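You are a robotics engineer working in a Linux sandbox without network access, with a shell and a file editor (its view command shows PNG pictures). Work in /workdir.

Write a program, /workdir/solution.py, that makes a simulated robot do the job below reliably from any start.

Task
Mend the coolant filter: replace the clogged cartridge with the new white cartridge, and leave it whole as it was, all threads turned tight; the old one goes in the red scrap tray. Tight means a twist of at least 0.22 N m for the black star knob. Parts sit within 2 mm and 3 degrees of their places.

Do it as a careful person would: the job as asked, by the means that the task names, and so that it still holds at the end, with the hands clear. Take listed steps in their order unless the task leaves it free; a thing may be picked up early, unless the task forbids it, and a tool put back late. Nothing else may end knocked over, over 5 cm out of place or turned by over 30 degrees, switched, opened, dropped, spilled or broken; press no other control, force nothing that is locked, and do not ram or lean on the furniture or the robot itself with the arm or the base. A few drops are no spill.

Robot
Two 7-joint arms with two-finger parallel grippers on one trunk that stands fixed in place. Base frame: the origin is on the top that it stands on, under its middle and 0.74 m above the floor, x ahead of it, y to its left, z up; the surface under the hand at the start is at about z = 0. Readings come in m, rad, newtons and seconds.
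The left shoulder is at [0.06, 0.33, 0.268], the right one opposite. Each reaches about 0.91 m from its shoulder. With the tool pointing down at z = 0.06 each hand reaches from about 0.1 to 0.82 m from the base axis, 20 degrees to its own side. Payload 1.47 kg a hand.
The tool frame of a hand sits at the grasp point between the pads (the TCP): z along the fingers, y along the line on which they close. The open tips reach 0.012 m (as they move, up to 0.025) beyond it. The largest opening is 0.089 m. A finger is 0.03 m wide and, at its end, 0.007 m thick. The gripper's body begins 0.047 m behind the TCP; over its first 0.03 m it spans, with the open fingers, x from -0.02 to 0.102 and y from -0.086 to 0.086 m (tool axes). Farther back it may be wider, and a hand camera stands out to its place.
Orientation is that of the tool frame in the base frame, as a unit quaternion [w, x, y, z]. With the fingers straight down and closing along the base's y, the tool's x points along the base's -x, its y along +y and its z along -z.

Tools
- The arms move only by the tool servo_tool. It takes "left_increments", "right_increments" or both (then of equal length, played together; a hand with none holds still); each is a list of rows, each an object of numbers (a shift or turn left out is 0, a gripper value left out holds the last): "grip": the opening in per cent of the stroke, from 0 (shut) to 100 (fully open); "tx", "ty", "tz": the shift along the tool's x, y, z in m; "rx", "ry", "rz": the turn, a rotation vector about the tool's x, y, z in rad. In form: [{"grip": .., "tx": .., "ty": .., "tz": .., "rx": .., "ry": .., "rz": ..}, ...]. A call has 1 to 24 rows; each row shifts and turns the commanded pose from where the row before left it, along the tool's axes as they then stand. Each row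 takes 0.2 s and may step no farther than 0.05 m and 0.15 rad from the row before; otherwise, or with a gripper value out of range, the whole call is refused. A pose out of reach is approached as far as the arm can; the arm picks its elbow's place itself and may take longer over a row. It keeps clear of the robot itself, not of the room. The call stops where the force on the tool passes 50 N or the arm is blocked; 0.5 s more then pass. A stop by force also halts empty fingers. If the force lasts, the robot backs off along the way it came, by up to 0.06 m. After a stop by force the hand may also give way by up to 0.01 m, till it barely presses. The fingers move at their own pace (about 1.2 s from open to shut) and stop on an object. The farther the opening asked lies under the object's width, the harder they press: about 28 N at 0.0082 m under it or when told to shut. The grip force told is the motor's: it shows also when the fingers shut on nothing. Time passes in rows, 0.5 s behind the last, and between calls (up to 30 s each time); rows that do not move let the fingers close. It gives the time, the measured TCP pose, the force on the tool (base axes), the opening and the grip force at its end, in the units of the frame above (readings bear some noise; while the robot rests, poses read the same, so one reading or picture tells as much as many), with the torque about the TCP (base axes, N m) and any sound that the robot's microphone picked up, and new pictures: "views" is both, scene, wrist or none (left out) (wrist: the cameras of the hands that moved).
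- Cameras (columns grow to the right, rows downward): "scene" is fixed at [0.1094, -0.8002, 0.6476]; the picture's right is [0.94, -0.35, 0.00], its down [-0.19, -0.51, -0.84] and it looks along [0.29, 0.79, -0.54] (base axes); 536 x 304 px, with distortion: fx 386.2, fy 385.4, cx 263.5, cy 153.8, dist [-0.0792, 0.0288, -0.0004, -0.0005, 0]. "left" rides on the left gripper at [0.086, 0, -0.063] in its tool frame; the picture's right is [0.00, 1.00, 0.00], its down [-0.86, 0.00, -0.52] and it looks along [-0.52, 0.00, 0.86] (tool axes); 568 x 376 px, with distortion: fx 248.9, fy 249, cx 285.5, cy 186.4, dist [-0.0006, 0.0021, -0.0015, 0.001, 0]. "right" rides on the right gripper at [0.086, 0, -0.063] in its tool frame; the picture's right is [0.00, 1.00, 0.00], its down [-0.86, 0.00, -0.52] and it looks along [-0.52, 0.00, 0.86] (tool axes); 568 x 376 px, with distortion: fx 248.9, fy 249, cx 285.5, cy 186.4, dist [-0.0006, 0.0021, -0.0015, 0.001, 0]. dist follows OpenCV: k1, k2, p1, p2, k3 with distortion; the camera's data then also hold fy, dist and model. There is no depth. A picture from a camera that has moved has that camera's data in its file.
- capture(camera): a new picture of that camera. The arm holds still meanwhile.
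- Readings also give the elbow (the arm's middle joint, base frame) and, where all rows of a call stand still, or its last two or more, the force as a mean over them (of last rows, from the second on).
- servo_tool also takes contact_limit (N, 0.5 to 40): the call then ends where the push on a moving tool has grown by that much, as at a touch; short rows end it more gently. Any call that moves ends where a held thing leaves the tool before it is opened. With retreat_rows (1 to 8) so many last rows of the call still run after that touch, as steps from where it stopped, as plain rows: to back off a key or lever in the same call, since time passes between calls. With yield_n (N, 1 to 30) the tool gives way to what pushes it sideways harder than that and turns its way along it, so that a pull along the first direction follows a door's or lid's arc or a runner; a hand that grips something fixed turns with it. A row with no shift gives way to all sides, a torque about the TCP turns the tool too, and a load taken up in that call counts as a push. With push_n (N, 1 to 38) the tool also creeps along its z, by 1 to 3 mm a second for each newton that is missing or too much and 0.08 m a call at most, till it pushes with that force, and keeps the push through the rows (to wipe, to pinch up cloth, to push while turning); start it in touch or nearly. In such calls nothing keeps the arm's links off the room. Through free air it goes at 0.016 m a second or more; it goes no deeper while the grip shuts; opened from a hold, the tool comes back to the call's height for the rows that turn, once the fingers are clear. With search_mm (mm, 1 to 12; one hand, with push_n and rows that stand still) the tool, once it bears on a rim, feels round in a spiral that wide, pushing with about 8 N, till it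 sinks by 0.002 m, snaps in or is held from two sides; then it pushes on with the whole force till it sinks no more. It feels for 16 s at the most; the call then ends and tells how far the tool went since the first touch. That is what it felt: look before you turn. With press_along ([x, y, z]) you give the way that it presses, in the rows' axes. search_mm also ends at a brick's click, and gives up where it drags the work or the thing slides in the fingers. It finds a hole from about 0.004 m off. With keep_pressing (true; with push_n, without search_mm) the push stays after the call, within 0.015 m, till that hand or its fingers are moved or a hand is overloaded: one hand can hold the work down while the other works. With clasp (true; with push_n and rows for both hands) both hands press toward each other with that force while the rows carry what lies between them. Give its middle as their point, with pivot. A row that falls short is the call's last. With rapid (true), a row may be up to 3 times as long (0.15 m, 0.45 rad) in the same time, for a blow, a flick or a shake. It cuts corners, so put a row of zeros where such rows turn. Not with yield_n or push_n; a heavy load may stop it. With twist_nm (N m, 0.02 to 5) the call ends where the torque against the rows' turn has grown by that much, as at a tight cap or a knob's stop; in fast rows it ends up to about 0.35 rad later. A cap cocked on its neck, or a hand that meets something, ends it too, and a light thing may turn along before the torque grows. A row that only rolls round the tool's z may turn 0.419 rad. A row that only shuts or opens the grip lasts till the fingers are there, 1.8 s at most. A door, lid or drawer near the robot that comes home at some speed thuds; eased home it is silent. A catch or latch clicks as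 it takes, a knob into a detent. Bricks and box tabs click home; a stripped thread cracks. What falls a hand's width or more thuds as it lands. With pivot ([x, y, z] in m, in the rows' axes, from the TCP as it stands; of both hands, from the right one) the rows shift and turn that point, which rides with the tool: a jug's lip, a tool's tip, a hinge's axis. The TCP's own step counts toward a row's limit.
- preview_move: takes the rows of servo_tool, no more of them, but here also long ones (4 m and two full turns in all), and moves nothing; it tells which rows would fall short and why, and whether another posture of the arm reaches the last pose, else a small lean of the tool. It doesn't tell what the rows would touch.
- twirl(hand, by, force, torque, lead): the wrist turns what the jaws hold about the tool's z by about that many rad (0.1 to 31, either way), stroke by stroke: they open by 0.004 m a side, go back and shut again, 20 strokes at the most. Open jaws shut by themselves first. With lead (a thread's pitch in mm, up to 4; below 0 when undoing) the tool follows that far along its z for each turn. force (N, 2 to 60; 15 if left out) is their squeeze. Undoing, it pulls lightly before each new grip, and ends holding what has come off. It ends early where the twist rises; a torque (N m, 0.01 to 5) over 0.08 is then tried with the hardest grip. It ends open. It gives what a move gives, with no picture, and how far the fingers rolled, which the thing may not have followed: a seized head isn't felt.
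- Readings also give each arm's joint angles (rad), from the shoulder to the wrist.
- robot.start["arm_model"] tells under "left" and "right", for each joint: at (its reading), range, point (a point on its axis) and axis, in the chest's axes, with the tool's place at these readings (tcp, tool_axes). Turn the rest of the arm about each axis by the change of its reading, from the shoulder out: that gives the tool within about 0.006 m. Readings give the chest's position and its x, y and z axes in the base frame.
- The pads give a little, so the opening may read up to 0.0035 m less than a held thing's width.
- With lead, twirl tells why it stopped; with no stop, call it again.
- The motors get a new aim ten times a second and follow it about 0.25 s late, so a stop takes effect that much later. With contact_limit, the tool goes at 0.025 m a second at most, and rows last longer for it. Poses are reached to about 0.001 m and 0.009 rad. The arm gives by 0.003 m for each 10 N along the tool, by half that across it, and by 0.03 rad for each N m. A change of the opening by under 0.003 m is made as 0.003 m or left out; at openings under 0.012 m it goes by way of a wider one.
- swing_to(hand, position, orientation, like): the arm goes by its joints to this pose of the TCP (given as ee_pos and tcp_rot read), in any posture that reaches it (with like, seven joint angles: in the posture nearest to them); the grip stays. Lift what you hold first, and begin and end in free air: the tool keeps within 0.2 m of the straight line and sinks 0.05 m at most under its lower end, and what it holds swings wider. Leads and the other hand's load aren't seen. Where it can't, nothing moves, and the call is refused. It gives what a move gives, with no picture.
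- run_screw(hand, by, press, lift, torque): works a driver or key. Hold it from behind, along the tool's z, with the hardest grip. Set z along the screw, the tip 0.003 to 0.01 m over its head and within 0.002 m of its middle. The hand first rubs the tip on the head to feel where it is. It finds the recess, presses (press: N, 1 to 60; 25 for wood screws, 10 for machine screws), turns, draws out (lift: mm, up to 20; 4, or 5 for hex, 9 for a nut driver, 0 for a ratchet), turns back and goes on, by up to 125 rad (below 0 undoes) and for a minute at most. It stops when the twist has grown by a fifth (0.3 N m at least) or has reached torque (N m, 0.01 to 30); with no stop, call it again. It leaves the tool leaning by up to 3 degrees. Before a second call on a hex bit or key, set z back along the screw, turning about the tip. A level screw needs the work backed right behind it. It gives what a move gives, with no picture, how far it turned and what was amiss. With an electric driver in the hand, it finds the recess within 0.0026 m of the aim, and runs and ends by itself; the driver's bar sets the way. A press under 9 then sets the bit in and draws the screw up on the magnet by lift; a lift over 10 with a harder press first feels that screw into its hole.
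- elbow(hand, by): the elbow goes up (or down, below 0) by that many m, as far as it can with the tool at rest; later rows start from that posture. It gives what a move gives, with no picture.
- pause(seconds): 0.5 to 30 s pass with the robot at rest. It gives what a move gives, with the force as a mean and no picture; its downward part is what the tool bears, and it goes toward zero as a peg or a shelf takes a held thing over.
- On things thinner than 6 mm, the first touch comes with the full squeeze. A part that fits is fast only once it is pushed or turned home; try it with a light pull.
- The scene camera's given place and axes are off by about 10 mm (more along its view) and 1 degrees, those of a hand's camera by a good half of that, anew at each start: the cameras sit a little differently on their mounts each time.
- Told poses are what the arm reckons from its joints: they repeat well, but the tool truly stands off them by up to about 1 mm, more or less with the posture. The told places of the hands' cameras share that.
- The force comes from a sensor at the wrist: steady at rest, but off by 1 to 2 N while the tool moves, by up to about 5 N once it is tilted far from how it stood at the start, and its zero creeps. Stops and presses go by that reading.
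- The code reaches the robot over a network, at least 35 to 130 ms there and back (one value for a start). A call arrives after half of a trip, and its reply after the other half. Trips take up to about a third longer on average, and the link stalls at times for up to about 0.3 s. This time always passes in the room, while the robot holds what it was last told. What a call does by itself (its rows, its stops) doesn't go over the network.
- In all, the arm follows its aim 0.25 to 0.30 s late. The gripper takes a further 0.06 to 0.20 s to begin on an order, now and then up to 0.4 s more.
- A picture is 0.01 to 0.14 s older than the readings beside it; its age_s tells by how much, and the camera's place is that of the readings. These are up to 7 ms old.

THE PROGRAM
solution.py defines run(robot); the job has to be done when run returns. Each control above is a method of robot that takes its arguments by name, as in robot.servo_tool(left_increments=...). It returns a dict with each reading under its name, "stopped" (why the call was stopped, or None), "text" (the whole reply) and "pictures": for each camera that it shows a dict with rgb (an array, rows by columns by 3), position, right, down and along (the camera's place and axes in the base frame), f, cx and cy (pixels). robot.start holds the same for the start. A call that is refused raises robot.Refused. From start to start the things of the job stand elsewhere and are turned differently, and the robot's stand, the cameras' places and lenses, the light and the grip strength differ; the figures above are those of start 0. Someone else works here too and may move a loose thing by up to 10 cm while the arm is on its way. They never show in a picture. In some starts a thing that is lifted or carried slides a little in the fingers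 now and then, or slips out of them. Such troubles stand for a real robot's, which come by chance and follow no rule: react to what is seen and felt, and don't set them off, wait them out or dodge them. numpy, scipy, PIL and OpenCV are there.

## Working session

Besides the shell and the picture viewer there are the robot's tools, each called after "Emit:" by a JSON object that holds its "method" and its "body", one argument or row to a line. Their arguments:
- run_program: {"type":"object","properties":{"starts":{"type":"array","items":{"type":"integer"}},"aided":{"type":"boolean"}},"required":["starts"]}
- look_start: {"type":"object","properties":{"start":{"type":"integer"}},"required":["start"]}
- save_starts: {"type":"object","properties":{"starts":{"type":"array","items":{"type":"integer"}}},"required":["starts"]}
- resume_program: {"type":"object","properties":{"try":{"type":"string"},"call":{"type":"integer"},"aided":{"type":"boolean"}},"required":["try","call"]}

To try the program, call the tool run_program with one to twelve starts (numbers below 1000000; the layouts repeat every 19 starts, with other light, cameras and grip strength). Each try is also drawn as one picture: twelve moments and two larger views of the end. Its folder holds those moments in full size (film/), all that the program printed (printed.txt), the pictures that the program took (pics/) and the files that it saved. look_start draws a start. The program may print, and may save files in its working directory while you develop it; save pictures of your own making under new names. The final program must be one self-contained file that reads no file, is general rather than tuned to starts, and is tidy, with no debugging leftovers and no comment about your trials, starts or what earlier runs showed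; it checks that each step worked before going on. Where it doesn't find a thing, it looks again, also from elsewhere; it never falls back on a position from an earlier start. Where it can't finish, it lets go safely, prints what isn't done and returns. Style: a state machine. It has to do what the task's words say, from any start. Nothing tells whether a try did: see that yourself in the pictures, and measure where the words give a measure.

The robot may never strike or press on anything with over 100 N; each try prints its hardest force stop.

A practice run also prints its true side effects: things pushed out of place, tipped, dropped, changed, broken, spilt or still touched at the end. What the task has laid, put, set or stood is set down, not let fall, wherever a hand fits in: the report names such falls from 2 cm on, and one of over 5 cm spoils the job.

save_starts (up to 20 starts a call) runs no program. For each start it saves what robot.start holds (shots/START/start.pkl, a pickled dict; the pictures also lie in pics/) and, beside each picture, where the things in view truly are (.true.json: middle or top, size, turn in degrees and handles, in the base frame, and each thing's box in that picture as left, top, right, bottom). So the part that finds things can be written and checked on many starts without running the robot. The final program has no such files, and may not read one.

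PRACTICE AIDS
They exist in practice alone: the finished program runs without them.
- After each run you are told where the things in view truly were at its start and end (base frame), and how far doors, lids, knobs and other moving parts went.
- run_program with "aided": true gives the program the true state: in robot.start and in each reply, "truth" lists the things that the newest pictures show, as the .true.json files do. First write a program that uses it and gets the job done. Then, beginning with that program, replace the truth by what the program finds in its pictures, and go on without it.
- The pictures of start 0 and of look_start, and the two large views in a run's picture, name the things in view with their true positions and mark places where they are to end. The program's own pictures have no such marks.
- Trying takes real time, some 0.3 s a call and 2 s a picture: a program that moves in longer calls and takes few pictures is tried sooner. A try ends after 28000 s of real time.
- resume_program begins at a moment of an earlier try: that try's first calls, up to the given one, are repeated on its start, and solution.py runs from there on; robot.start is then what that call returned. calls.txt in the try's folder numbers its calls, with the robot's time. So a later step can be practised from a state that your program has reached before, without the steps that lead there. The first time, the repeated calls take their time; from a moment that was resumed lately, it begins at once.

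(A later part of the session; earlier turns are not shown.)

View /tmp/a.png

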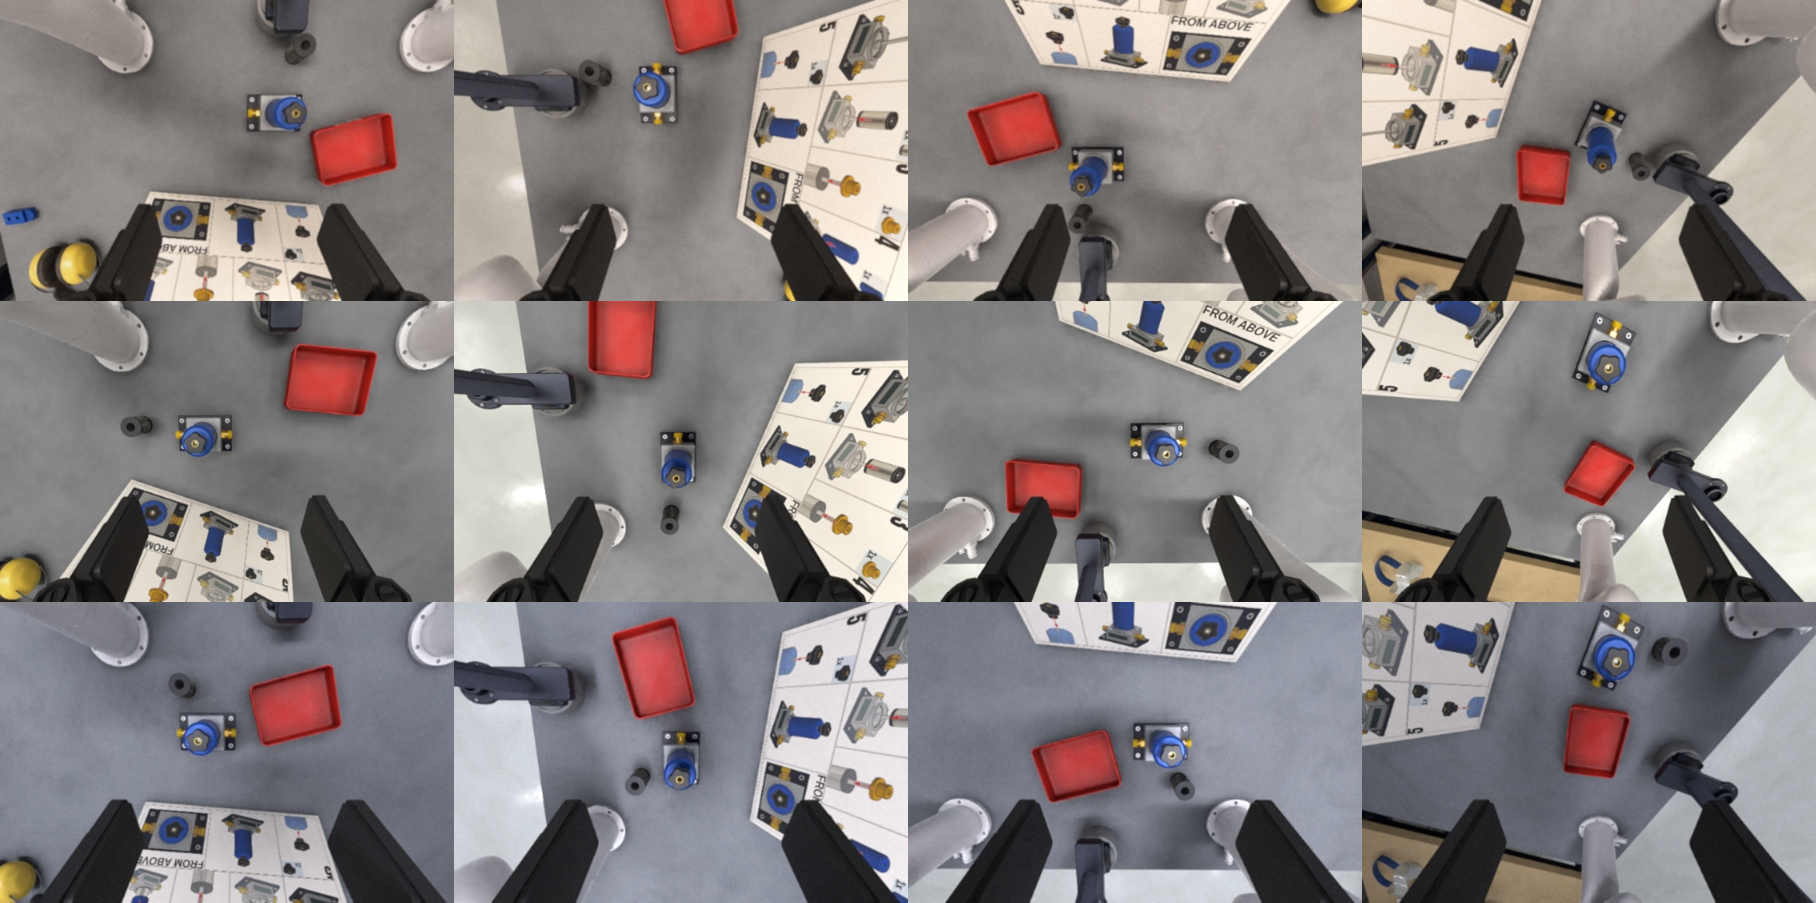

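```bash
cd /workdir/runs; for d in 006_start2 007_start11 008_start4 014_start7 015_start7 015_start12; do echo "=== $d"; ls $d; (cat $d/full.txt 2>/dev/null || cat $d/printed.txt) | cut -c1-330 | head -42; done | head -230
```

```text
=== 006_start2
a0.pkl
a1.pkl
a2.pkl
a3.pkl
a4.pkl
a5.pkl
a6.pkl
a7.pkl
a8.pkl
a9.pkl
b0.pkl
b1.pkl
b2.pkl
b3.pkl
b4.pkl
c0.pkl
c1.pkl
c2.pkl
calls.txt
film
film.png
pics
printed.txt
solution.py
1 servo_tool  t 291.4 p [ 0.2591 -0.3071  0.0681] yaw -0.0 z [0. 0.] F [0.4, 0.0, 0.4] T [0.02, 0.05, -0.02] w 0.0712 0.0 j7 -2.185 stop False
2 servo_tool grip 0 t 293.6 p [ 0.2591 -0.307   0.0683] yaw -0.0 z [0.002 0.   ] F [0.3, 0.0, 0.6] T [0.01, 0.06, -0.01] w 0.0408 26.8 j7 -2.185 stop False
       white cartridge [0.26, -0.307, 0.032] -78.0 0 [0.0, 0.064]
3 servo_tool  t 295.2 p [ 0.2582 -0.3069  0.2093] yaw -0.0 z [0. 0.] F [0.9, -0.1, -0.5] T [0.02, 0.12, -0.01] w 0.0408 26.7 j7 -2.145 stop False
4 servo_tool  t 297.2 p [ 0.2596 -0.0496  0.2094] yaw -0.0 z [0. 0.] F [0.6, 0.1, -0.2] T [0.02, 0.07, -0.01] w 0.0408 27.4 j7 -1.738 stop False
       white cartridge [0.26, -0.05, 0.173] -78.0 0 [0.141, 0.205]
5 servo_tool  t 302.0 p [ 0.2604 -0.0507  0.1296] yaw -0.0 z [0.002 0.   ] F [0.6, -0.2, -0.2] T [0.04, 0.09, 0.0] w 0.0408 27.2 j7 -1.745 stop False
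6 servo_tool  t 305.0 p [ 0.2601 -0.0501  0.11  ] yaw -0.0 z [0.002 0.   ] F [0.3, -0.1, 0.8] T [0.09, 0.05, -0.01] w 0.0408 27.0 j7 -1.758 stop True
      stopped in row 12 (right hand): the force on the tool changed by as much as was asked; the commanded pose now lies on the row's line, as far along as the tool got
       white cartridge [0.26, -0.05, 0.074] -78.0 0 [0.042, 0.106]
7 servo_tool grip 70 t 306.4 p [ 0.2601 -0.0501  0.11  ] yaw -0.0 z [0.002 0.   ] F [0.4, -0.2, 0.4] T [0.05, 0.04, -0.01] w 0.0619 0.1 j7 -1.758 stop False
8 servo_tool  t 307.6 p [ 0.26   -0.0504  0.2102] yaw -0.0 z [0.002 0.004] F [0.7, -0.3, 0.2] T [0.06, 0.09, -0.01] w 0.0619 0.1 j7 -1.744 stop False
       white cartridge [0.26, -0.05, 0.074] -78.0 0 [0.042, 0.106]
9 servo_tool  t 309.4 p [ 0.3312 -0.22    0.21  ] yaw -0.0 z [-0.006  0.   ] F [0.1, -0.4, 0.1] T [0.07, 0.01, 0.0] w 0.0439 0.0 j7 -2.059 stop False
10 servo_tool  t 310.8 p [ 0.3322 -0.2212  0.0608] yaw -0.1 z [-0.002 -0.012] F [0.7, 0.0, 0.5] T [0.01, 0.08, -0.01] w 0.0439 0.0 j7 -1.96 stop False
11 servo_tool  t 312.4 p [ 0.3307 -0.2191  0.0352] yaw 0.1 z [0.004 0.008] F [0.3, 0.1, 0.8] T [0.0, 0.03, 0.0] w 0.0439 0.0 j7 -1.922 stop False
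12 servo_tool grip 0 t 314.1 p [ 0.3309 -0.2192  0.0353] yaw 0.1 z [0.006 0.008] F [0.3, 0.0, 1.2] T [0.01, 0.02, 0.0] w 0.0221 27.9 j7 -1.922 stop False
       yellow retainer [0.331, -0.219, 0.011] -90.0 0 [0.0, 0.021]
13 servo_tool  t 315.6 p [ 0.3313 -0.2196  0.19  ] yaw 0.1 z [ 0.002 -0.004] F [0.5, -0.3, 0.6] T [0.06, 0.07, -0.01] w 0.0221 27.7 j7 -2.054 stop False
14 servo_tool  t 317.4 p [ 0.2592 -0.0498  0.1908] yaw -0.0 z [0.    0.004] F [0.4, -0.5, -0.4] T [0.09, 0.08, -0.01] w 0.0221 27.8 j7 -1.726 stop False
       yellow retainer [0.259, -0.049, 0.166] -90.0 0 [0.155, 0.177]
15 servo_tool  t 322.3 p [ 0.2601 -0.0498  0.1508] yaw -0.1 z [-0.004  0.006] F [0.2, -0.1, 0.0] T [0.03, 0.02, -0.01] w 0.0221 27.6 j7 -1.738 stop False
16 servo_tool  t 325.0 p [ 0.2599 -0.0499  0.1366] yaw -0.1 z [ 0.004 -0.002] F [0.4, -0.3, 0.9] T [0.05, -0.01, -0.01] w 0.0221 27.8 j7 -1.737 stop True
      stopped in row 10 (right hand): the force on the tool changed by as much as was asked; the commanded pose now lies on the row's line, as far along as the tool got
       yellow retainer [0.259, -0.05, 0.112] -90.0 0 [0.101, 0.122]
17 servo_tool grip 50 t 326.5 p [ 0.2599 -0.0499  0.1365] yaw -0.1 z [ 0.004 -0.002] F [0.0, -0.1, 0.4] T [0.03, 0.0, -0.01] w 0.0439 0.1 j7 -1.737 stop False
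18 servo_tool  t 328.1 p [ 0.2603 -0.05    0.21  ] yaw 0.5 z [-0.004 -0.   ] F [0.5, -0.4, 0.5] T [0.06, 0.06, -0.01] w 0.0889 0.0 j7 -1.758 stop False
       yellow retainer [0.259, -0.05, 0.112] -90.0 0 [0.101, 0.122]
19 servo_tool  t 329.8 p [0.3597 0.0483 0.21  ] yaw -0.3 z [-0.    -0.004] F [0.3, 0.0, 0.7] T [0.01, 0.03, 0.0] w 0.0889 0.1 j7 -2.018 stop False
20 servo_tool  t 331.1 p [0.3579 0.0495 0.1191] yaw 0.1 z [-0.002 -0.006] F [0.3, -0.5, 0.3] T [0.09, 0.04, -0.01] w 0.0889 0.1 j7 -1.85 stop False
21 servo_tool  t 332.7 p [0.3597 0.0496 0.0782] yaw 0.1 z [-0.002  0.006] F [0.3, -0.2, 0.7] T [0.04, 0.04, -0.01] w 0.0889 0.0 j7 -1.728 stop False
22 servo_tool grip 0 t 334.9 p [0.3597 0.0494 0.0784] yaw 0.1 z [-0.002  0.008] F [0.1, -0.6, 0.7] T [0.08, 0.01, -0.01] w 0.0559 28.4 j7 -1.728 stop False
       blue filter housing [0.359, 0.05, 0.045] -90.0 0 [0.0, 0.089]
23 servo_tool  t 336.8 p [0.3581 0.0483 0.2502] yaw 0.1 z [0.006 0.   ] F [0.2, -0.2, -1.0] T [0.04, 0.02, -0.02] w 0.0559 27.4 j7 -1.895 stop False
24 servo_tool  t 338.3 p [ 0.2607 -0.0488  0.2507] yaw 0.0 z [ 0.002 -0.004] F [0.2, -0.4, -0.7] T [0.09, 0.02, -0.01] w 0.0556 27.5 j7 -1.682 stop False
       blue filter housing [0.26, -0.049, 0.215] -94.0 0 [0.17, 0.26]
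25 servo_tool  t 343.2 p [ 0.2593 -0.0498  0.1488] yaw -0.3 z [-0.006  0.   ] F [0.3, -0.3, -0.9] T [0.05, 0.03, 0.0] w 0.0556 27.6 j7 -1.669 stop False
26 servo_tool  t 347.0 p [ 0.2602 -0.05    0.1235] yaw -0.0 z [-0.002  0.   ] F [1.1, -0.1, -1.6] T [0.04, 0.0, 0.0] w 0.0556 27.3 j7 -1.665 stop True
      stopped in row 16 (right hand): the force on the tool changed by as much as was asked; the commanded pose now lies on the row's line, as far along as the tool got
       blue filter housing [0.259, -0.05, 0.088] -94.0 0 [0.044, 0.133]
27 servo_tool grip 100 t 348.5 p [ 0.2594 -0.0492  0.1237] yaw -0.0 z [-0.002  0.   ] F [0.1, -0.3, 0.4] T [0.06, 0.01, -0.01] w 0.0889 0.1 j7 -1.663 stop False
28 servo_tool  t 349.8 p [ 0.2605 -0.0507  0.2109] yaw -0.0 z [0.002 0.004] F [0.2, 0.0, 0.2] T [0.01, 0.02, -0.01] w 0.0889 0.0 j7 -1.676 stop False
=== 007_start11
calls.txt
film
film.png
pics
printed.txt
solution.py
1 servo_tool  t 2.5 p [0.2999 0.3499 0.3495] yaw 0.1 z [ 0.    -0.002] F [0.1, 0.0, 0.0] T [0.01, 0.01, 0.0] w 0.0889 0.1 j7 -2.834 stop False
2 servo_tool  t 4.9 p [ 0.1995 -0.1002  0.25  ] yaw 0.2 z [ 0.004 -0.002] F [0.1, 0.1, 0.2] T [-0.02, 0.02, 0.0] w 0.0889 0.0 j7 -1.874 stop False
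every row is in reach
(-0.002, -0.11) -180 {'stopped': None, 'right hand would fall short': 'row 1, 2 (row 1: joint 1, 7 at its end (1 is at the shoulder); short by 0.033 m and 0.524 rad; another posture of the arm reaches the last pose)'}
(-0.002, -0.11) -135 {'stopped': None, 'every row is in reach': ''}
(-0.002, -0.11) -90 {'stopped': None, 'right hand would fall short': "row 2 (row 2: the arm would meet the robot's body; short by 0.073 m and 0.0 rad; no clear posture reaches the last pose from here; it does with the tool turned by [0.262, 0.0, 0.0] rad about the base axes)"}
(-0.002, -0.11) -45 {'stopped': None, 'every row is in reach': ''}
(-0.002, -0.11) 0 {'stopped': None, 'every row is in reach': ''}
(-0.002, -0.11) 45 {'stopped': None, 'every row is in reach': ''}
(-0.002, -0.11) 90 {'stopped': None, 'every row is in reach': ''}
(-0.002, -0.11) 135 {'stopped': None, 'every row is in reach': ''}
(0.025, -0.19) -180 {'stopped': None, 'right hand would fall short': 'row 1, 2 (row 1: joint 1, 7 at its end (1 is at the shoulder); short by 0.024 m and 0.401 rad; no clear posture reaches the last pose from here; it does with the tool turned by [0.0, -0.262, 0.0] rad about the base axes)'}
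(0.025, -0.19) -135 {'stopped': None, 'right hand would fall short': 'row 2 (row 2: joint 2, 4 at its end (1 is at the shoulder); short by 0.024 m and 0.0 rad; another posture of the arm reaches the last pose)'}
(0.025, -0.19) -90 {'stopped': None, 'right hand would fall short': 'row 2 (row 2: joint 2, 4 at its end (1 is at the shoulder); short by 0.024 m and 0.0 rad; another posture of the arm reaches the last pose)'}
(0.025, -0.19) -45 {'stopped': None, 'right hand would fall short': 'row 2 (row 2: joint 2, 4 at its end (1 is at the shoulder); short by 0.024 m and 0.0 rad; another posture of the arm reaches the last pose)'}
(0.025, -0.19) 0 {'stopped': None, 'right hand would fall short': "row 2 (row 2: the arm would meet the robot's body; short by 0.145 m and 0.0 rad; no clear posture reaches the last pose from here; it does with the tool turned by [-0.262, 0.0, 0.0] rad about the base axes)"}
(0.025, -0.19) 45 {'stopped': None, 'right hand would fall short': 'row 2 (row 2: joint 2, 4 at its end (1 is at the shoulder); short by 0.024 m and 0.0 rad; another posture of the arm reaches the last pose)'}
(0.025, -0.19) 90 {'stopped': None, 'right hand would fall short': "row 2 (row 2: the arm would meet the robot's body; short by 0.176 m and 0.0 rad; no clear posture reaches the last pose from here; it does with the tool turned by [0.0, -0.524, 0.0] rad about the base axes)"}
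(0.025, -0.19) 135 {'stopped': None, 'right hand would fall short': "row 2 (row 2: the arm would meet the robot's body; short by 0.161 m and 0.0 rad; another posture of the arm reaches the last pose)"}
(0.084, 0.04) -180 {'stopped': None, 'right hand would fall short': 'row 1, 2 (row 1: joint 1, 7 at its end (1 is at the shoulder); short by 0.049 m and 0.838 rad; another posture of the arm reaches the last pose)'}
(0.084, 0.04) -135 {'stopped': None, 'every row is in reach': ''}
(0.084, 0.04) -90 {'stopped': None, 'every row is in reach': ''}
(0.084, 0.04) -45 {'stopped': None, 'every row is in reach': ''}
(0.084, 0.04) 0 {'stopped': None, 'every row is in reach': ''}
(0.084, 0.04) 45 {'stopped': None, 'every row is in reach': ''}
(0.084, 0.04) 90 {'stopped': None, 'every row is in reach': ''}
(0.084, 0.04) 135 {'stopped': None, 'right hand would fall short': 'row 1, 2 (row 1: joint 1, 7 at its end (1 is at the shoulder); short by 0.009 m and 0.105 rad; another posture of the arm reaches the last pose)'}
(0.118, -0.021) -180 {'stopped': None, 'right hand would fall short': 'row 1, 2 (row 1: joint 1, 7 at its end (1 is at the shoulder); short by 0.028 m and 0.785 rad; another posture of the arm reaches the last pose)'}
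(0.118, -0.021) -135 {'stopped': None, 'every row is in reach': ''}
(0.118, -0.021) -90 {'stopped': None, 'every row is in reach': ''}
(0.118, -0.021) -45 {'stopped': None, 'every row is in reach': ''}
(0.118, -0.021) 0 {'stopped': None, 'every row is in reach': ''}
(0.118, -0.021) 45 {'stopped': None, 'every row is in reach': ''}
(0.118, -0.021) 90 {'stopped': None, 'every row is in reach': ''}
(0.118, -0.021) 135 {'stopped': None, 'right hand would fall short': 'row 2 (row 2: joint 1, 2, 7 at its end (1 is at the shoulder); short by 0.042 m and 0.0 rad; another posture of the arm reaches the last pose)'}
(0.13, -0.182) -180 {'stopped': None, 'right hand would fall short': 'row 1, 2 (row 1: joint 1, 7 at its end (1 is at the shoulder); short by 0.017 m and 0.541 rad; another posture of the arm reaches the last pose)'}
(0.13, -0.182) -135 {'stopped': None, 'every row is in reach': ''}
(0.13, -0.182) -90 {'stopped': None, 'every row is in reach': ''}
(0.13, -0.182) -45 {'stopped': None, 'every row is in reach': ''}
(0.13, -0.182) 0 {'stopped': None, 'every row is in reach': ''}
(0.13, -0.182) 45 {'stopped': None, 'right hand would fall short': "row 2 (row 2: the arm would meet the robot's body; short by 0.065 m and 0.0 rad; another posture of the arm reaches the last pose)"}
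(0.13, -0.182) 90 {'stopped': None, 'right hand would fall short': "row 2 (row 2: the arm would meet the robot's body; short by 0.134 m and 0.0 rad; another posture of the arm reaches the last pose)"}
=== 008_start4
calls.txt
film
film.png
pics
printed.txt
solution.py
1 servo_tool  t 3.8 p [0.3008 0.4486 0.35  ] yaw 45.9 z [-0.0016  0.0037] F [0.2, -0.1, -0.2] T [0.01, 0.02, 0.0] w 0.0887 0.1 j7 -2.416 stop False
2 swing_to  t 9.9 p [ 0.2595 -0.0495  0.2999] yaw 0.2 z [0. 0.] F [0.2, -0.1, -0.1] T [0.01, 0.01, 0.0] w 0.0887 0.0 j7 -2.178 stop False
[0.997, -0.459, -0.037, 2.272, -0.016, 1.328, -2.178]
zero           10.8 [259.7 -49.5 300. ] [0. 2. 4.] [0.997, -0.459, -0.037, 2.272, -0.016, 1.328, -2.178]
zero           11.6 [259.6 -49.5 300. ] [0. 2. 4.] [0.997, -0.459, -0.037, 2.272, -0.016, 1.328, -2.178]
zero           12.6 [259.7 -49.5 300. ] [0. 2. 4.] [0.997, -0.459, -0.037, 2.272, -0.016, 1.328, -2.178]
zero4          14.0 [259.7 -49.5 300. ] [0. 2. 4.] [0.997, -0.459, -0.037, 2.272, -0.016, 1.328, -2.178]
zero4          15.5 [259.7 -49.5 300. ] [0. 2. 4.] [0.997, -0.459, -0.037, 2.272, -0.016, 1.328, -2.178]
tx-.3          16.4 [259.7 -49.5 300. ] [0. 2. 4.] [0.997, -0.459, -0.037, 2.272, -0.016, 1.328, -2.178]
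tx-.3          17.3 [261.  -50.1 300.1] [0. 2. 4.] [0.995, -0.459, -0.04, 2.272, -0.017, 1.328, -2.18]
tx-.3          18.1 [260.9 -50.1 300. ] [0. 2. 4.] [0.995, -0.459, -0.04, 2.272, -0.017, 1.328, -2.18]
tx-.3          19.0 [260.9 -50.1 300.1] [0. 2. 4.] [0.995, -0.459, -0.04, 2.272, -0.017, 1.328, -2.18]
tx-.3          19.9 [260.9 -50.1 300.1] [0. 2. 4.] [0.995, -0.459, -0.04, 2.272, -0.017, 1.328, -2.18]
tx-.3          20.8 [261.9 -50.1 299.9] [0. 2. 4.] [0.995, -0.456, -0.04, 2.269, -0.017, 1.328, -2.182]
tx+.3          21.7 [261.8 -50.1 299.8] [0. 2. 4.] [0.995, -0.456, -0.04, 2.271, -0.017, 1.328, -2.182]
tx+.3          22.5 [260.7 -50.3 299.8] [0. 2. 4.] [0.995, -0.459, -0.038, 2.272, -0.017, 1.328, -2.18]
tx+.3          23.4 [260.9 -50.3 299.8] [0. 2. 4.] [0.995, -0.459, -0.04, 2.272, -0.017, 1.328, -2.18]
tx+.3          24.3 [260.8 -50.3 299.8] [0. 2. 4.] [0.995, -0.459, -0.04, 2.272, -0.017, 1.328, -2.18]
tx+.3          25.2 [260.9 -50.3 299.8] [0. 2. 4.] [0.995, -0.459, -0.04, 2.272, -0.017, 1.328, -2.18]
tx+.3          26.1 [259.9 -50.4 299.8] [0. 2. 4.] [0.997, -0.461, -0.038, 2.274, -0.016, 1.328, -2.178]
tz 2           27.0 [260.1 -49.9 297.6] [0. 2. 4.] [0.997, -0.459, -0.038, 2.279, -0.016, 1.323, -2.178]
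tz 2           27.8 [260.1 -50.  295.6] [0. 2. 4.] [0.997, -0.459, -0.038, 2.285, -0.016, 1.316, -2.178]
tz 2           28.7 [260.1 -50.2 294.7] [0. 2. 4.] [0.997, -0.459, -0.038, 2.288, -0.016, 1.312, -2.178]
tz 2           29.6 [260.2 -50.2 292.2] [0. 2. 4.] [0.997, -0.459, -0.038, 2.293, -0.016, 1.307, -2.178]
tz 2           30.5 [260.3 -50.1 290.2] [0. 2. 4.] [0.995, -0.459, -0.038, 2.3, -0.016, 1.3, -2.178]
tz 2           31.4 [260.1 -50.2 288. ] [0. 2. 4.] [0.995, -0.459, -0.038, 2.306, -0.016, 1.295, -2.178]
tz 20          32.2 [260.  -49.8 267.8] [0. 2. 4.] [0.995, -0.45, -0.038, 2.358, -0.016, 1.237, -2.178]
tz 20          33.1 [260.2 -50.  288.6] [2. 0. 4.] [0.993, -0.459, -0.037, 2.306, -0.016, 1.295, -2.18]
tz 20          34.0 [259.5 -50.  268.1] [0. 2. 4.] [0.993, -0.452, -0.035, 2.358, -0.016, 1.237, -2.178]
tz 20          34.9 [259.9 -50.4 287.8] [0. 2. 4.] [0.993, -0.459, -0.035, 2.307, -0.016, 1.293, -2.18]
tz 20          35.8 [260.2 -49.6 268. ] [0. 2. 4.] [0.991, -0.45, -0.035, 2.356, -0.016, 1.237, -2.18]
tz 20          36.6 [260.1 -49.7 288.3] [2. 0. 4.] [0.991, -0.459, -0.033, 2.304, -0.014, 1.293, -2.18]
ty 100         38.1 [259.6  50.5 287.6] [-2.  2.  4.] [1.03, -0.162, 0.052, 2.044, 0.009, 1.262, -2.066]
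ty 100         39.6 [259.8 -50.4 287.8] [2. 2. 4.] [1.014, -0.461, -0.054, 2.309, -0.023, 1.293, -2.173]
ty 100         41.2 [260.   50.5 287.9] [0. 2. 4.] [1.054, -0.164, 0.03, 2.046, 0.005, 1.262, -2.063]
ty 100         42.7 [259.9 -50.4 287.8] [2. 2. 4.] [0.997, -0.461, -0.04, 2.309, -0.016, 1.293, -2.18]
ty 100         44.4 [259.8  50.2 288.1] [0. 2. 4.] [1.037, -0.164, 0.045, 2.046, 0.009, 1.262, -2.065]
ty 100         45.9 [259.7 -50.4 287.4] [2. 2. 4.] [0.983, -0.461, -0.028, 2.311, -0.01, 1.292, -2.183]
ty 100+0       48.2 [259.8  50.4 287.9] [0. 2. 4.] [1.021, -0.164, 0.061, 2.047, 0.012, 1.26, -2.068]
ty 100+0       50.4 [259.9 -49.8 287.9] [0. 2. 4.] [1.009, -0.459, -0.047, 2.306, -0.021, 1.293, -2.173]
ty 100+0       52.7 [259.9  50.1 288.3] [0. 2. 4.] [1.049, -0.164, 0.035, 2.046, 0.007, 1.262, -2.065]
ty 100+0       55.0 [260.2 -49.6 288.3] [0. 2. 4.] [0.993, -0.457, -0.035, 2.304, -0.016, 1.295, -2.18]
=== 014_start7
calls.txt
film
film.png
full.txt
pics
printed.txt
solution.py
   move [ 0.258 -0.15   0.16 ] at [ 0.2582 -0.1497  0.164 ] F [0.4, -0.4, 1.1] w 0.0 touch
(-2, 0) t 390.2 [ -1.8   0.3 164. ] [0.4, -0.4, 1.1] [0.05, 0.05, 0.0] 0.0 None stopped in row 5 (right hand): the force on the tool changed by as much as was asked; the commanded pose now l None
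      true [0.34  0.031 0.012] tilt 0 yaw -90.0 in tool [-81.9 180.5 152.2]
  search t 407.4 [ -2.1   3.1 164.1] [-1.0, -1.2, 3.9] [0.01, 0.0, -0.01] 0.0 None None None
      true [0.34  0.031 0.012] tilt 0 yaw -90.0 in tool [-82.5 177.7 152.1]
   move [ 0.263 -0.15   0.16 ] at [ 0.263  -0.15    0.1643] F [-0.1, -0.1, 1.0] w 0.0 touch
(3, 0) t 411.1 [  3.    0.  164.3] [-0.1, -0.1, 1.0] [-0.03, 0.0, 0.0] 0.0 None stopped in row 5 (right hand): the force on the tool changed by as much as was asked; the commanded pose now l None
      true [0.34  0.031 0.012] tilt 0 yaw -90.0 in tool [-77.4 180.8 152.3]
  search t 428.4 [  0.9   1.3 164.2] [-0.5, -1.6, 4.2] [-0.1, -0.02, 0.0] 0.0 None None None
      true [0.34  0.031 0.012] tilt 0 yaw -90.0 in tool [-79.5 179.8 151.8]
   move [ 0.262 -0.148  0.16 ] at [ 0.2621 -0.1476  0.1643] F [-0.4, 0.1, 0.8] w 0.0 touch
(2, 2) t 431.8 [  2.1   2.4 164.3] [-0.4, 0.1, 0.8] [-0.05, -0.03, 0.0] 0.0 None stopped in row 5 (right hand): the force on the tool changed by as much as was asked; the commanded pose now l None
      true [0.34  0.031 0.012] tilt 0 yaw -90.0 in tool [-78.3 178.4 152.3]
  search t 449.1 [ -1.3   4.1 164. ] [0.7, -2.5, 4.7] [-0.05, 0.0, -0.01] 0.0 None None None
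      true [0.34  0.031 0.012] tilt 0 yaw -90.0 in tool [-80.2 178.  151.3]
   move [ 0.26 -0.15  0.16] at [ 0.2607 -0.1493  0.1641] F [-0.4, 0.1, 0.7] w 0.0 touch
(0, 0) t 452.6 [  0.7   0.7 164.1] [-0.4, 0.1, 0.7] [-0.04, -0.05, 0.0] 0.0 None stopped in row 5 (right hand): the force on the tool changed by as much as was asked; the commanded pose now l None
      true [0.34  0.031 0.012] tilt 0 yaw -90.0 in tool [-80.6 179.4 152.5]
  search t 469.9 [ -1.8   3.1 164.2] [-0.5, -0.8, 3.5] [-0.04, -0.01, -0.01] 0.0 None None None
      true [0.34  0.031 0.012] tilt 0 yaw -90.0 in tool [-82.5 177.1 152.7]
   move [ 0.2625 -0.15    0.16  ] at [ 0.2627 -0.1494  0.1641] F [-0.5, -0.1, 0.8] w 0.0 touch
(2.5, 0) t 473.4 [  2.7   0.6 164.1] [-0.5, -0.1, 0.8] [-0.05, -0.03, 0.01] 0.0 None stopped in row 5 (right hand): the force on the tool changed by as much as was asked; the commanded pose now l None
      true [0.34  0.031 0.012] tilt 0 yaw -90.0 in tool [-77.7 181.2 151. ]
twirl t 475.6 [  2.7   0.6 164.1] [-0.3, 0.2, 0.2] [-0.05, -0.03, 0.01] 0.0 0.0 the jaws are shut, and hold nothing None
      true [0.34  0.031 0.012] tilt 0 yaw -90.0 in tool [-77.4 180.9 151.5]
twirl t 477.8 [  2.7   0.6 164.1] [-0.4, 0.1, 0.0] [-0.03, -0.04, 0.01] 0.0 0.0 the jaws are shut, and hold nothing None
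      true [0.34  0.031 0.012] tilt 0 yaw -90.0 in tool [-77.4 180.9 151.5]
twirl t 479.9 [  2.7   0.6 164.1] [0.0, 0.2, 0.0] [-0.05, 0.0, 0.01] 0.0 0.0 the jaws are shut, and hold nothing None
      true [0.34  0.031 0.012] tilt 0 yaw -90.0 in tool [-77.4 180.9 151.5]
grip t 483.4 [  0.7   0.2 164.2] [1.4, -0.3, 3.4] [0.0, -0.09, 0.0] 0.0 None None None
      true [0.34  0.031 0.012] tilt 0 yaw -90.0 in tool [-77.2 180.5 153.6]
turn 0 t 484.7 [ 6.000e-01 -1.000e-01  1.642e+02] [0.1, 1.7, 3.3] [-0.01, -0.04, 0.0] 0.0 None None None
      true [0.34  0.031 0.012] tilt 0 yaw -90.0 in tool [-70.5 183.  154.3]
turn 1 t 485.9 [5.000e-01 1.000e-01 1.642e+02] [0.8, -0.5, 3.9] [-0.01, 0.0, 0.01] 0.0 None None None
      true [0.34  0.031 0.012] tilt 0 yaw -90.0 in tool [-63.1 186.6 153. ]
turn 2 t 487.2 [3.000e-01 1.000e-01 1.642e+02] [0.5, -1.0, 3.8] [-0.03, -0.06, 0.0] 0.0 None None None
      true [0.34  0.031 0.012] tilt 0 yaw -90.0 in tool [-56.3 188.8 153.1]
turn 3 t 488.4 [  0.2   0.2 164.1] [0.3, 1.4, 3.5] [0.01, -0.04, -0.01] 0.0 None None None
      true [0.34  0.031 0.012] tilt 0 yaw -90.0 in tool [-48.6 190.8 153.1]
turn 4 t 489.7 [3.000e-01 1.000e-01 1.641e+02] [-2.0, 1.3, 4.6] [-0.01, 0.02, 0.0] 0.0 None None None
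      true [0.34  0.031 0.012] tilt 0 yaw -90.0 in tool [-42.5 192.3 153.1]
turn 5 t 490.9 [3.000e-01 1.000e-01 1.641e+02] [-1.9, 1.5, 5.2] [0.02, 0.06, 0.01] 0.0 None None None
=== 015_start7
calls.txt
film
film.png
full.txt
pics
printed.txt
solution.py
grip t 15.9 [ -0.3   0.9 162.5] yaw -57 [6.6, 5.0, 0.0] [-0.19, 0.37, 0.04] 0.0336 None None None true [0.0, 0.0, 143.0] tilt 0 yaw -90.0 in tool [-0.9, -0.3, 19.5]
undo 0 t 17.2 [ -0.3   0.8 162.5] yaw -56 [7.6, 3.4, 0.0] [-0.1, 0.02, -0.09] 0.0336 None None None true [0.0, 0.0, 143.0] tilt 0 yaw -89.0 in tool [-0.8, -0.3, 19.5]
undo 1 t 18.4 [ -0.3   0.8 162.5] yaw -54 [6.1, 0.8, 0.1] [0.06, -0.26, -0.06] 0.0336 None None None true [0.0, 0.0, 143.0] tilt 0 yaw -87.0 in tool [-0.9, -0.3, 19.5]
undo 2 t 19.7 [ -0.3   0.8 162.4] yaw -52 [4.5, 1.1, -0.2] [-0.03, 0.11, -0.03] 0.0336 None None None true [0.0, 0.0, 143.0] tilt 0 yaw -86.0 in tool [-0.9, -0.4, 19.4]
undo 3 t 20.9 [ -0.3   0.7 162.4] yaw -51 [9.1, 3.5, 0.1] [-0.18, 0.19, -0.02] 0.0336 None None None true [0.0, 0.0, 143.0] tilt 0 yaw -84.0 in tool [-0.8, -0.3, 19.4]
undo 4 t 22.2 [ -0.4   0.7 162.4] yaw -49 [9.3, 3.8, 0.1] [-0.18, 0.09, -0.02] 0.0336 None None None true [0.0, 0.0, 143.0] tilt 0 yaw -82.0 in tool [-0.9, -0.3, 19.4]
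undo 5 t 23.4 [ -0.4   0.7 162.3] yaw -47 [5.4, 0.4, 0.0] [0.07, -0.26, 0.04] 0.0336 None None None true [0.0, 0.0, 143.0] tilt 0 yaw -81.0 in tool [-0.8, -0.3, 19.3]
```

```bash
cd /workdir; grep -n "preview" -r dev/*.py | head; grep -rn -i "fall short\|every row" runs/*/printed.txt runs/*/full.txt | cut -c1-500 | head -8; sed -n '/^def run/,$p' solution.py
```

```text
dev/e6.py:6:    print(robot.preview_move(right_increments=d.rows(h,[0.13,-0.182,0.068],down(0),n=2))['text'])
dev/e6.py:11:            o=robot.preview_move(right_increments=r1+[dict(tz=0.182)])
runs/007_start11/printed.txt:3:every row is in reach
runs/007_start11/printed.txt:4:(-0.002, -0.11) -180 {'stopped': None, 'right hand would fall short': 'row 1, 2 (row 1: joint 1, 7 at its end (1 is at the shoulder); short by 0.033 m and 0.524 rad; another posture of the arm reaches the last pose)'}
runs/007_start11/printed.txt:5:(-0.002, -0.11) -135 {'stopped': None, 'every row is in reach': ''}
runs/007_start11/printed.txt:6:(-0.002, -0.11) -90 {'stopped': None, 'right hand would fall short': "row 2 (row 2: the arm would meet the robot's body; short by 0.073 m and 0.0 rad; no clear posture reaches the last pose from here; it does with the tool turned by [0.262, 0.0, 0.0] rad about the base axes)"}
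runs/007_start11/printed.txt:7:(-0.002, -0.11) -45 {'stopped': None, 'every row is in reach': ''}
runs/007_start11/printed.txt:8:(-0.002, -0.11) 0 {'stopped': None, 'every row is in reach': ''}
runs/007_start11/printed.txt:9:(-0.002, -0.11) 45 {'stopped': None, 'every row is in reach': ''}
runs/007_start11/printed.txt:10:(-0.002, -0.11) 90 {'stopped': None, 'every row is in reach': ''}
def run(robot):
    L=Arm(robot,'left'); A=Arm(robot,'right'); K='black star knob'
    L.move([0.3,0.55,0.40],L.angles()[0]+wrap(1.3-L.angles()[0]))
    A.note(robot.swing_to(hand='right',position=[0.27,-0.1,0.38],orientation=R2q(attitude(0)),like=[0.85,-0.5,0,2.0,0,1.5,-2.3]),1.0)
    rod=[np.array(t['centre'])*[1,1,0] for t in robot.capture(camera='right')['truth'] if t['name']==K][0]
    def truth():
        o=robot.capture(camera='right')
        for t in o['truth']:
            if t['name']==K: c=np.array(t['centre']); return ('true',((c-rod)*1e3).round().tolist(),'tilt',t['tilt'],'yaw',t['yaw'],'in tool',(A.R.T@(c-A.at)*1e3).round(1).tolist())
    def st(tag,o): A.note(o,1.0); print(tag,'t',o['t'],((A.at-rod)*1e3).round(1),'yaw %.0f'%math.degrees(A.angles()[0]),o['right_force'],o['right_wrist_torque'],o['right_width'],o.get('fingers rolled'),str(o['stopped'])[:90],o.get('sound'),*truth())
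    A.move(rod+[0,0,.22],0.0,grip=62); A.move(rod+[0,0,.162],-1.0,step=.015); A.grip(0); st('grip',robot.pause(seconds=0.5))
    for i in range(8): st('undo %d'%i,robot.servo_tool(right_increments=[dict(rz=-0.03),{},{}]))
    for i in range(6):
        o=robot.twirl(hand='right',by=-31,lead=-1.25); st('twirl',o)
        if o['stopped']: break
    A.move([A.p[0],A.p[1],.19]); A.move(rod+[0,0,.19],0.0)
    for d,ls in (((-2,0),1),((3,0),1),((2,2),1),((0,0),1),((2.5,0),0)):
        p=rod+[d[0]/1e3,d[1]/1e3,.178]; A.move([A.p[0],A.p[1],.178],0.0,step=.01); A.move(p,0.0,step=.01)
        A.move([p[0],p[1],.16],0.0,step=.004,contact_limit=3); st(str(d),A.o)
        if ls: st('  search',robot.servo_tool(right_increments=[{}]*3,push_n=4,search_mm=3))
    st('twirl',robot.twirl(hand='right',by=4,lead=1.25,torque=0.3))
    st('twirl',robot.twirl(hand='right',by=6,lead=1.25,torque=0.3))
    for i in range(3):
        o=robot.twirl(hand='right',by=31,lead=1.25,torque=0.12); st('twirl',o)
        if o['stopped']: break
    A.move(A.p+[0,0,.03]); A.move(A.p,0.0); A.move([rod[0],rod[1],.162],0.0); A.grip(0); st('grip',robot.pause(seconds=0.5))
    for i in range(20):
        st('turn %d'%i,robot.servo_tool(right_increments=[dict(rz=0.04),{},{}]))
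        if abs(A.o['right_wrist_torque'][2])>0.9: break
    print(A.o['text'])
    print('done')
```

```bash
cd /workdir/runs; cut -c1-260 015_start12/full.txt; tail -32 015_start12/calls.txt | head -5
```

```text
grip t 11.4 [  0.3  -0.2 162.2] yaw -57 [-1.4, -1.0, 0.8] [-0.01, 0.05, 0.03] 0.0336 None None None true [0.0, 0.0, 143.0] tilt 0 yaw -90.0 in tool [0.3, -0.1, 19.2]
undo 0 t 12.7 [ 3.000e-01 -1.000e-01  1.622e+02] yaw -56 [-1.7, -3.0, 1.3] [0.04, 0.02, -0.07] 0.0336 None None None true [0.0, 0.0, 143.0] tilt 0 yaw -89.0 in tool [0.3, -0.2, 19.2]
undo 1 t 14.1 [ 3.000e-01 -1.000e-01  1.622e+02] yaw -54 [-1.5, -3.5, 1.3] [0.08, 0.02, -0.05] 0.0336 None None None true [0.0, 0.0, 143.0] tilt 0 yaw -87.0 in tool [0.3, -0.2, 19.2]
undo 2 t 15.4 [ 3.000e-01 -1.000e-01  1.622e+02] yaw -52 [-0.6, -0.9, 0.5] [0.03, 0.03, -0.06] 0.0336 None None None true [0.0, 0.0, 143.0] tilt 0 yaw -85.0 in tool [0.3, -0.2, 19.2]
undo 3 t 16.8 [ 3.000e-01 -1.000e-01  1.622e+02] yaw -51 [-1.1, -3.5, 1.7] [0.11, -0.01, -0.04] 0.0336 None None None true [0.0, 0.0, 143.0] tilt 0 yaw -84.0 in tool [0.3, -0.2, 19.2]
undo 4 t 18.1 [ 3.000e-01 -1.000e-01  1.622e+02] yaw -49 [0.5, -0.6, 0.1] [0.06, 0.1, -0.01] 0.0336 None None None true [0.0, 0.0, 143.0] tilt 0 yaw -82.0 in tool [0.3, -0.2, 19.2]
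undo 5 t 19.4 [ 3.000e-01 -1.000e-01  1.622e+02] yaw -47 [0.6, -0.1, 0.3] [0.02, 0.12, -0.03] 0.0336 None None None true [0.0, 0.0, 143.0] tilt 0 yaw -80.0 in tool [0.3, -0.2, 19.2]
undo 6 t 20.8 [ 3.000e-01 -1.000e-01  1.622e+02] yaw -46 [0.4, -0.2, 0.4] [0.05, 0.08, 0.0] 0.0336 None None None true [0.0, 0.0, 143.0] tilt 0 yaw -79.0 in tool [0.3, -0.2, 19.2]
undo 7 t 22.1 [ 3.000e-01 -1.000e-01  1.622e+02] yaw -44 [0.5, 0.4, 0.4] [0.0, 0.06, -0.01] 0.0336 None None None true [0.0, 0.0, 143.0] tilt 0 yaw -77.0 in tool [0.3, -0.2, 19.2]
twirl t 86.3 [ -1.    0.2 165. ] yaw 36 [0.2, -0.2, -0.2] [0.03, 0.03, 0.01] 0.0504 -13.963 None None true [0.0, 0.0, 145.0] tilt 0 yaw 2.0 in tool [-0.4, -0.8, 20.0]
twirl t 150.1 [  0.5   0.3 167.5] yaw 37 [0.5, 0.0, -0.3] [0.01, 0.06, 0.0] 0.0504 -12.566 None None true [0.0, 0.0, 148.0] tilt 0 yaw 1.0 in tool [0.6, 0.0, 19.5]
twirl t 210.4 [ -0.3   0.3 175.2] yaw 37 [0.2, 0.4, -0.3] [-0.05, 0.02, 0.0] 0.0331 -12.566 it has come off its thread and is still held None true [0.0, 0.0, 155.0] tilt 0 yaw 2.0 in tool [-0.3, -0.4, 20.2]
   move [0.258 0.    0.16 ] at [2.597e-01 1.000e-04 1.703e-01] F [3.6, 1.2, -1.4] w 0.0331 touch
(-2, 0) t 216.3 [-3.000e-01  1.000e-01  1.703e+02] yaw -0 [3.6, 1.2, -1.4] [-0.03, 0.02, 0.01] 0.0331 None stopped in row 4 (right hand): the force on the tool changed by as much as was asked; the  None true [0.0, 0.0, 150.0] tilt 0 yaw -35.0 in tool [-0.3, -0
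  search t 228.2 [-1.000e-01 -1.200e+00  1.705e+02] yaw -0 [-0.1, 0.4, 0.7] [0.01, 0.03, 0.0] 0.0331 None stopped in row 3 (right hand): it sank and bears again, or is held from two sides; the com None true [0.0, 0.0, 150.0] tilt 2 yaw -35.0 in tool [-0.3, 0.5
   move [0.263 0.    0.16 ] at [2.636e-01 1.000e-04 1.707e-01] F [0.3, -0.1, 0.6] w 0.0331 touch
(3, 0) t 231.5 [3.600e+00 1.000e-01 1.707e+02] yaw 0 [0.3, -0.1, 0.6] [-0.01, 0.06, 0.01] 0.0331 None stopped in row 4 (right hand): the force on the tool changed by as much as was asked; the  None true [4.0, 0.0, 151.0] tilt 0 yaw -34.0 in tool [-0.4, -0.1, 1
  search t 246.1 [-1.000e-01  8.000e-01  1.701e+02] yaw 0 [0.3, -0.7, 0.7] [0.05, 0.06, 0.01] 0.0331 None stopped in row 3 (right hand): it sank and bears again, or is held from two sides; the com None true [0.0, 1.0, 150.0] tilt 0 yaw -35.0 in tool [-0.4, 0.3
   move [0.262 0.002 0.16 ] at [0.2619 0.0019 0.1706] F [-0.1, -0.2, 0.6] w 0.0331 touch
(2, 2) t 249.3 [  1.9   1.9 170.6] yaw -0 [-0.1, -0.2, 0.6] [0.03, 0.03, -0.01] 0.0331 None stopped in row 4 (right hand): the force on the tool changed by as much as was asked; the  None true [2.0, 2.0, 151.0] tilt 1 yaw -35.0 in tool [-0.0, 0.1, 19.6]
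  search t 255.0 [ -0.4   0.  169.5] yaw -0 [0.3, 0.0, 0.8] [0.06, 0.03, 0.02] 0.0331 None stopped in row 3 (right hand): it sank and bears again, or is held from two sides; the com None true [0.0, 0.0, 150.0] tilt 0 yaw -35.0 in tool [-0.3, 0.0, 19.5]
   move [0.26 0.   0.16] at [2.598e-01 1.000e-04 1.699e-01] F [-0.1, -0.1, 0.8] w 0.0331 touch
(0, 0) t 258.4 [-2.000e-01  1.000e-01  1.699e+02] yaw 0 [-0.1, -0.1, 0.8] [0.01, 0.0, 0.02] 0.0331 None stopped in row 4 (right hand): the force on the tool changed by as much as was asked; the  None true [0.0, 0.0, 150.0] tilt 0 yaw -35.0 in tool [-0.3, -0.1,
  search t 266.1 [  0.2   0.3 169.9] yaw -1 [0.3, -0.2, 0.5] [0.0, 0.05, 0.0] 0.0331 None stopped in row 3 (right hand): it sank and bears again, or is held from two sides; the com None true [0.0, 0.0, 150.0] tilt 0 yaw -36.0 in tool [0.1, -0.2, 19.9]
   move [0.2625 0.     0.16  ] at [2.624e-01 2.000e-04 1.703e-01] F [-0.1, -0.8, 0.8] w 0.0331 touch
(2.5, 0) t 269.4 [  2.4   0.2 170.3] yaw 0 [-0.1, -0.8, 0.8] [0.07, 0.03, 0.01] 0.0331 None stopped in row 4 (right hand): the force on the tool changed by as much as was asked; the  None true [3.0, 0.0, 151.0] tilt 0 yaw -35.0 in tool [-0.6, -0.2, 19.3]
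twirl t 278.4 [  1.5  -0.5 169.1] yaw -229 [0.4, 0.3, 0.0] [-0.04, 0.05, 0.0] 0.0504 3.997 None None true [0.0, 0.0, 150.0] tilt 0 yaw 96.0 in tool [-1.4, 0.9, 19.1]
twirl t 308.4 [-1.000e-01  4.000e-01  1.684e+02] yaw -213 [0.7, -0.2, 0.0] [0.03, 0.1, 0.0] 0.0492 6.004 None None true [0.0, 0.0, 148.0] tilt 0 yaw 112.0 in tool [0.2, 0.1, 20.4]
twirl t 377.1 [0.000e+00 1.000e-01 1.648e+02] yaw -314 [0.6, -0.5, 0.0] [0.06, 0.09, 0.0] 0.0504 17.453 None None true [0.0, 0.0, 145.0] tilt 0 yaw -170.0 in tool [0.0, -0.1, 19.8]
twirl t 438.8 [  0.2   0.2 162.3] yaw -220 [0.1, -0.2, -0.2] [0.03, 0.01, 0.0] 0.0496 11.659 the twist at the wrist rose to the torque asked for None true [0.0, 0.0, 143.0] tilt 0 yaw -136.0 in tool [0.1, 0.2, 19.3]
grip t 450.4 [-3.000e-01  1.000e-01  1.619e+02] yaw -0 [0.2, 2.2, 0.2] [0.07, 0.02, 0.01] 0.0343 None None None true [0.0, 0.0, 143.0] tilt 0 yaw -136.0 in tool [-0.3, -0.1, 18.9]
turn 0 t 451.8 [ -0.3   0.2 161.9] yaw -2 [0.0, 0.2, 0.6] [0.05, -0.05, 0.14] 0.0343 None None None true [0.0, 0.0, 143.0] tilt 0 yaw -138.0 in tool [-0.3, -0.2, 18.9]
turn 1 t 453.1 [ -0.3   0.2 161.9] yaw -4 [0.0, 0.0, 0.4] [0.04, 0.0, 0.17] 0.0343 None None None true [0.0, 0.0, 142.0] tilt 0 yaw -140.0 in tool [-0.3, -0.1, 19.9]
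turn 2 t 454.5 [ -0.3   0.2 161.9] yaw -7 [0.5, 0.1, 0.9] [-0.01, 0.12, 0.15] 0.0343 None None None true [0.0, 0.0, 142.0] tilt 0 yaw -143.0 in tool [-0.3, -0.1, 19.9]
turn 3 t 455.8 [ -0.3   0.2 161.9] yaw -9 [0.4, -0.3, 0.2] [0.05, -0.03, 0.21] 0.0343 None None None true [0.0, 0.0, 142.0] tilt 0 yaw -145.0 in tool [-0.3, -0.1, 19.9]
turn 4 t 457.2 [ -0.3   0.3 161.9] yaw -11 [0.3, -0.4, 0.4] [0.03, -0.03, 0.25] 0.0343 None None None true [0.0, 0.0, 142.0] tilt 0 yaw -147.0 in tool [-0.3, -0.2, 19.9]
turn 5 t 458.5 [ -0.3   0.3 161.8] yaw -13 [2.3, 2.8, -0.1] [-0.3, 0.18, 0.29] 0.0343 None None None true [0.0, 0.0, 142.0] tilt 0 yaw -149.0 in tool [-0.4, -0.1, 19.8]
turn 6 t 459.9 [ -0.3   0.3 161.7] yaw -15 [1.9, 2.3, 0.2] [0.12, -0.09, 0.35] 0.0343 None None None true [0.0, 0.0, 142.0] tilt 0 yaw -151.0 in tool [-0.4, -0.1, 19.7]
turn 7 t 461.2 [ -0.3   0.3 161.6] yaw -18 [2.3, 2.2, 0.5] [0.0, 0.04, 0.42] 0.0343 None None None true [0.0, 0.0, 142.0] tilt 0 yaw -153.0 in tool [-0.4, -0.1, 19.6]
turn 8 t 462.6 [ -0.3   0.3 161.5] yaw -20 [1.6, 2.0, 0.0] [-0.32, 0.18, 0.32] 0.0343 None None None true [0.0, 0.0, 142.0] tilt 0 yaw -155.0 in tool [-0.4, -0.1, 19.5]
turn 9 t 463.9 [ -0.4   0.4 161.5] yaw -22 [-0.4, -0.6, 1.2] [-0.27, 0.2, 0.36] 0.0343 None None None true [0.0, 0.0, 142.0] tilt 0 yaw -156.0 in tool [-0.5, -0.2, 19.5]
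turn 10 t 465.3 [ -0.7   0.5 161.5] yaw -24 [-2.0, 1.5, 0.4] [-0.2, 0.16, 0.39] 0.0348 None None None true [0.0, 0.0, 142.0] tilt 0 yaw -157.0 in tool [-0.9, -0.1, 19.5]
turn 11 t 466.6 [-1.000e-01  2.000e-01  1.615e+02] yaw -27 [1.0, 5.0, 0.1] [0.02, 0.11, 0.43] 0.0348 None None None true [0.0, 0.0, 142.0] tilt 0 yaw -157.0 in tool [-0.2, -0.2, 19.5]
turn 12 t 468.0 [1.000e-01 2.000e-01 1.615e+02] yaw -29 [-0.7, -0.9, 0.2] [0.34, -0.16, 0.26] 0.0348 None None None true [0.0, 0.0, 142.0] tilt 0 yaw -157.0 in tool [-0.0, -0.2, 19.5]
turn 13 t 469.3 [-1.000e-01  3.000e-01  1.615e+02] yaw -32 [0.5, 2.4, 0.2] [-0.05, 0.13, 0.32] 0.0348 None None None true [0.0, 0.0, 142.0] tilt 0 yaw -158.0 in tool [-0.3, -0.2, 19.5]
turn 14 t 470.7 [  0.    0.2 161.5] yaw -34 [-0.4, -2.6, 1.0] [0.27, -0.11, 0.17] 0.0348 None None None true [0.0, 0.0, 142.0] tilt 0 yaw -158.0 in tool [-0.1, -0.2, 19.5]
turn 15 t 472.2 [ -0.2   0.4 161.6] yaw -36 [0.5, 2.7, 0.3] [-0.19, 0.15, 0.22] 0.0348 None None None true [0.0, 0.0, 142.0] tilt 0 yaw -158.0 in tool [-0.4, -0.2, 19.6]
turn 16 t 473.5 [-1.000e-01  3.000e-01  1.616e+02] yaw -39 [1.5, 3.3, 0.2] [0.3, -0.07, 0.17] 0.0348 None None None true [0.0, 0.0, 142.0] tilt 0 yaw -158.0 in tool [-0.3, -0.3, 19.6]
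turn 17 t 474.9 [  0.    0.3 161.6] yaw -41 [1.8, 2.0, 0.2] [0.19, -0.06, 0.19] 0.0343 None None None true [0.0, 0.0, 142.0] tilt 0 yaw -158.0 in tool [-0.2, -0.2, 19.6]
turn 18 t 476.2 [ -0.2   0.5 161.6] yaw -43 [0.0, 0.9, 0.9] [0.17, 0.0, 0.18] 0.0343 None None None true [0.0, 0.0, 142.0] tilt 0 yaw -158.0 in tool [-0.5, -0.3, 19.6]
turn 19 t 477.6 [ -0.2   0.4 161.6] yaw -46 [1.0, 3.1, -0.1] [0.2, -0.05, 0.1] 0.034 None None None true [0.0, 0.0, 142.0] tilt 0 yaw -158.0 in tool [-0.4, -0.2, 19.6]
t: 477.6
left_ee_pos: [0.2996, 0.5498, 0.3995]
left_tcp_rot: [0.001, -0.604, 0.797, -0.002]
left_force: [0.2, -0.1, -0.3]
left_mean force: [0.2, 0.03, -0.39]
left_wrist_torque: [0.01, 0.04, -0.01]
left_width: 0.0888
left_gripper_force: 0.1
left_joint angles: [0.593, -0.855, -0.735, 1.958, -0.55, 1.841, -1.951]
left_elbow: [-0.0818, 0.468, 0.49]
right_ee_pos: [0.2598, 0.0004, 0.1616]
right_tcp_rot: [0.001, 0.388, 0.922, 0.002]
right_force: [1.0, 3.1, -0.1]
right_mean force: [1.07, 2.94, 0.03]
right_wrist_torque: [0.2, -0.05, 0.1]
right_width: 0.034
right_gripper_force: 27.4
right_joint angles: [0.716, -0.202, 0.305, 2.45, 0.077, 0.881, -1.379]
right_elbow: [0.0421, -0.324, 0.5649]
right joints allow a turn about the tool's z of: [5.061, -1.745]
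chest position: [-0.0002, -0.0002, 0.268]
chest axes: [[1.0, 0.0, 0.0], [0.0, 1.0, 0.0], [0.0, 0.0, 1.0]]
done
84 457.2 s servo_tool
85 457.3 s capture
86 458.5 s servo_tool
87 458.6 s capture
88 459.9 s servo_tool
```

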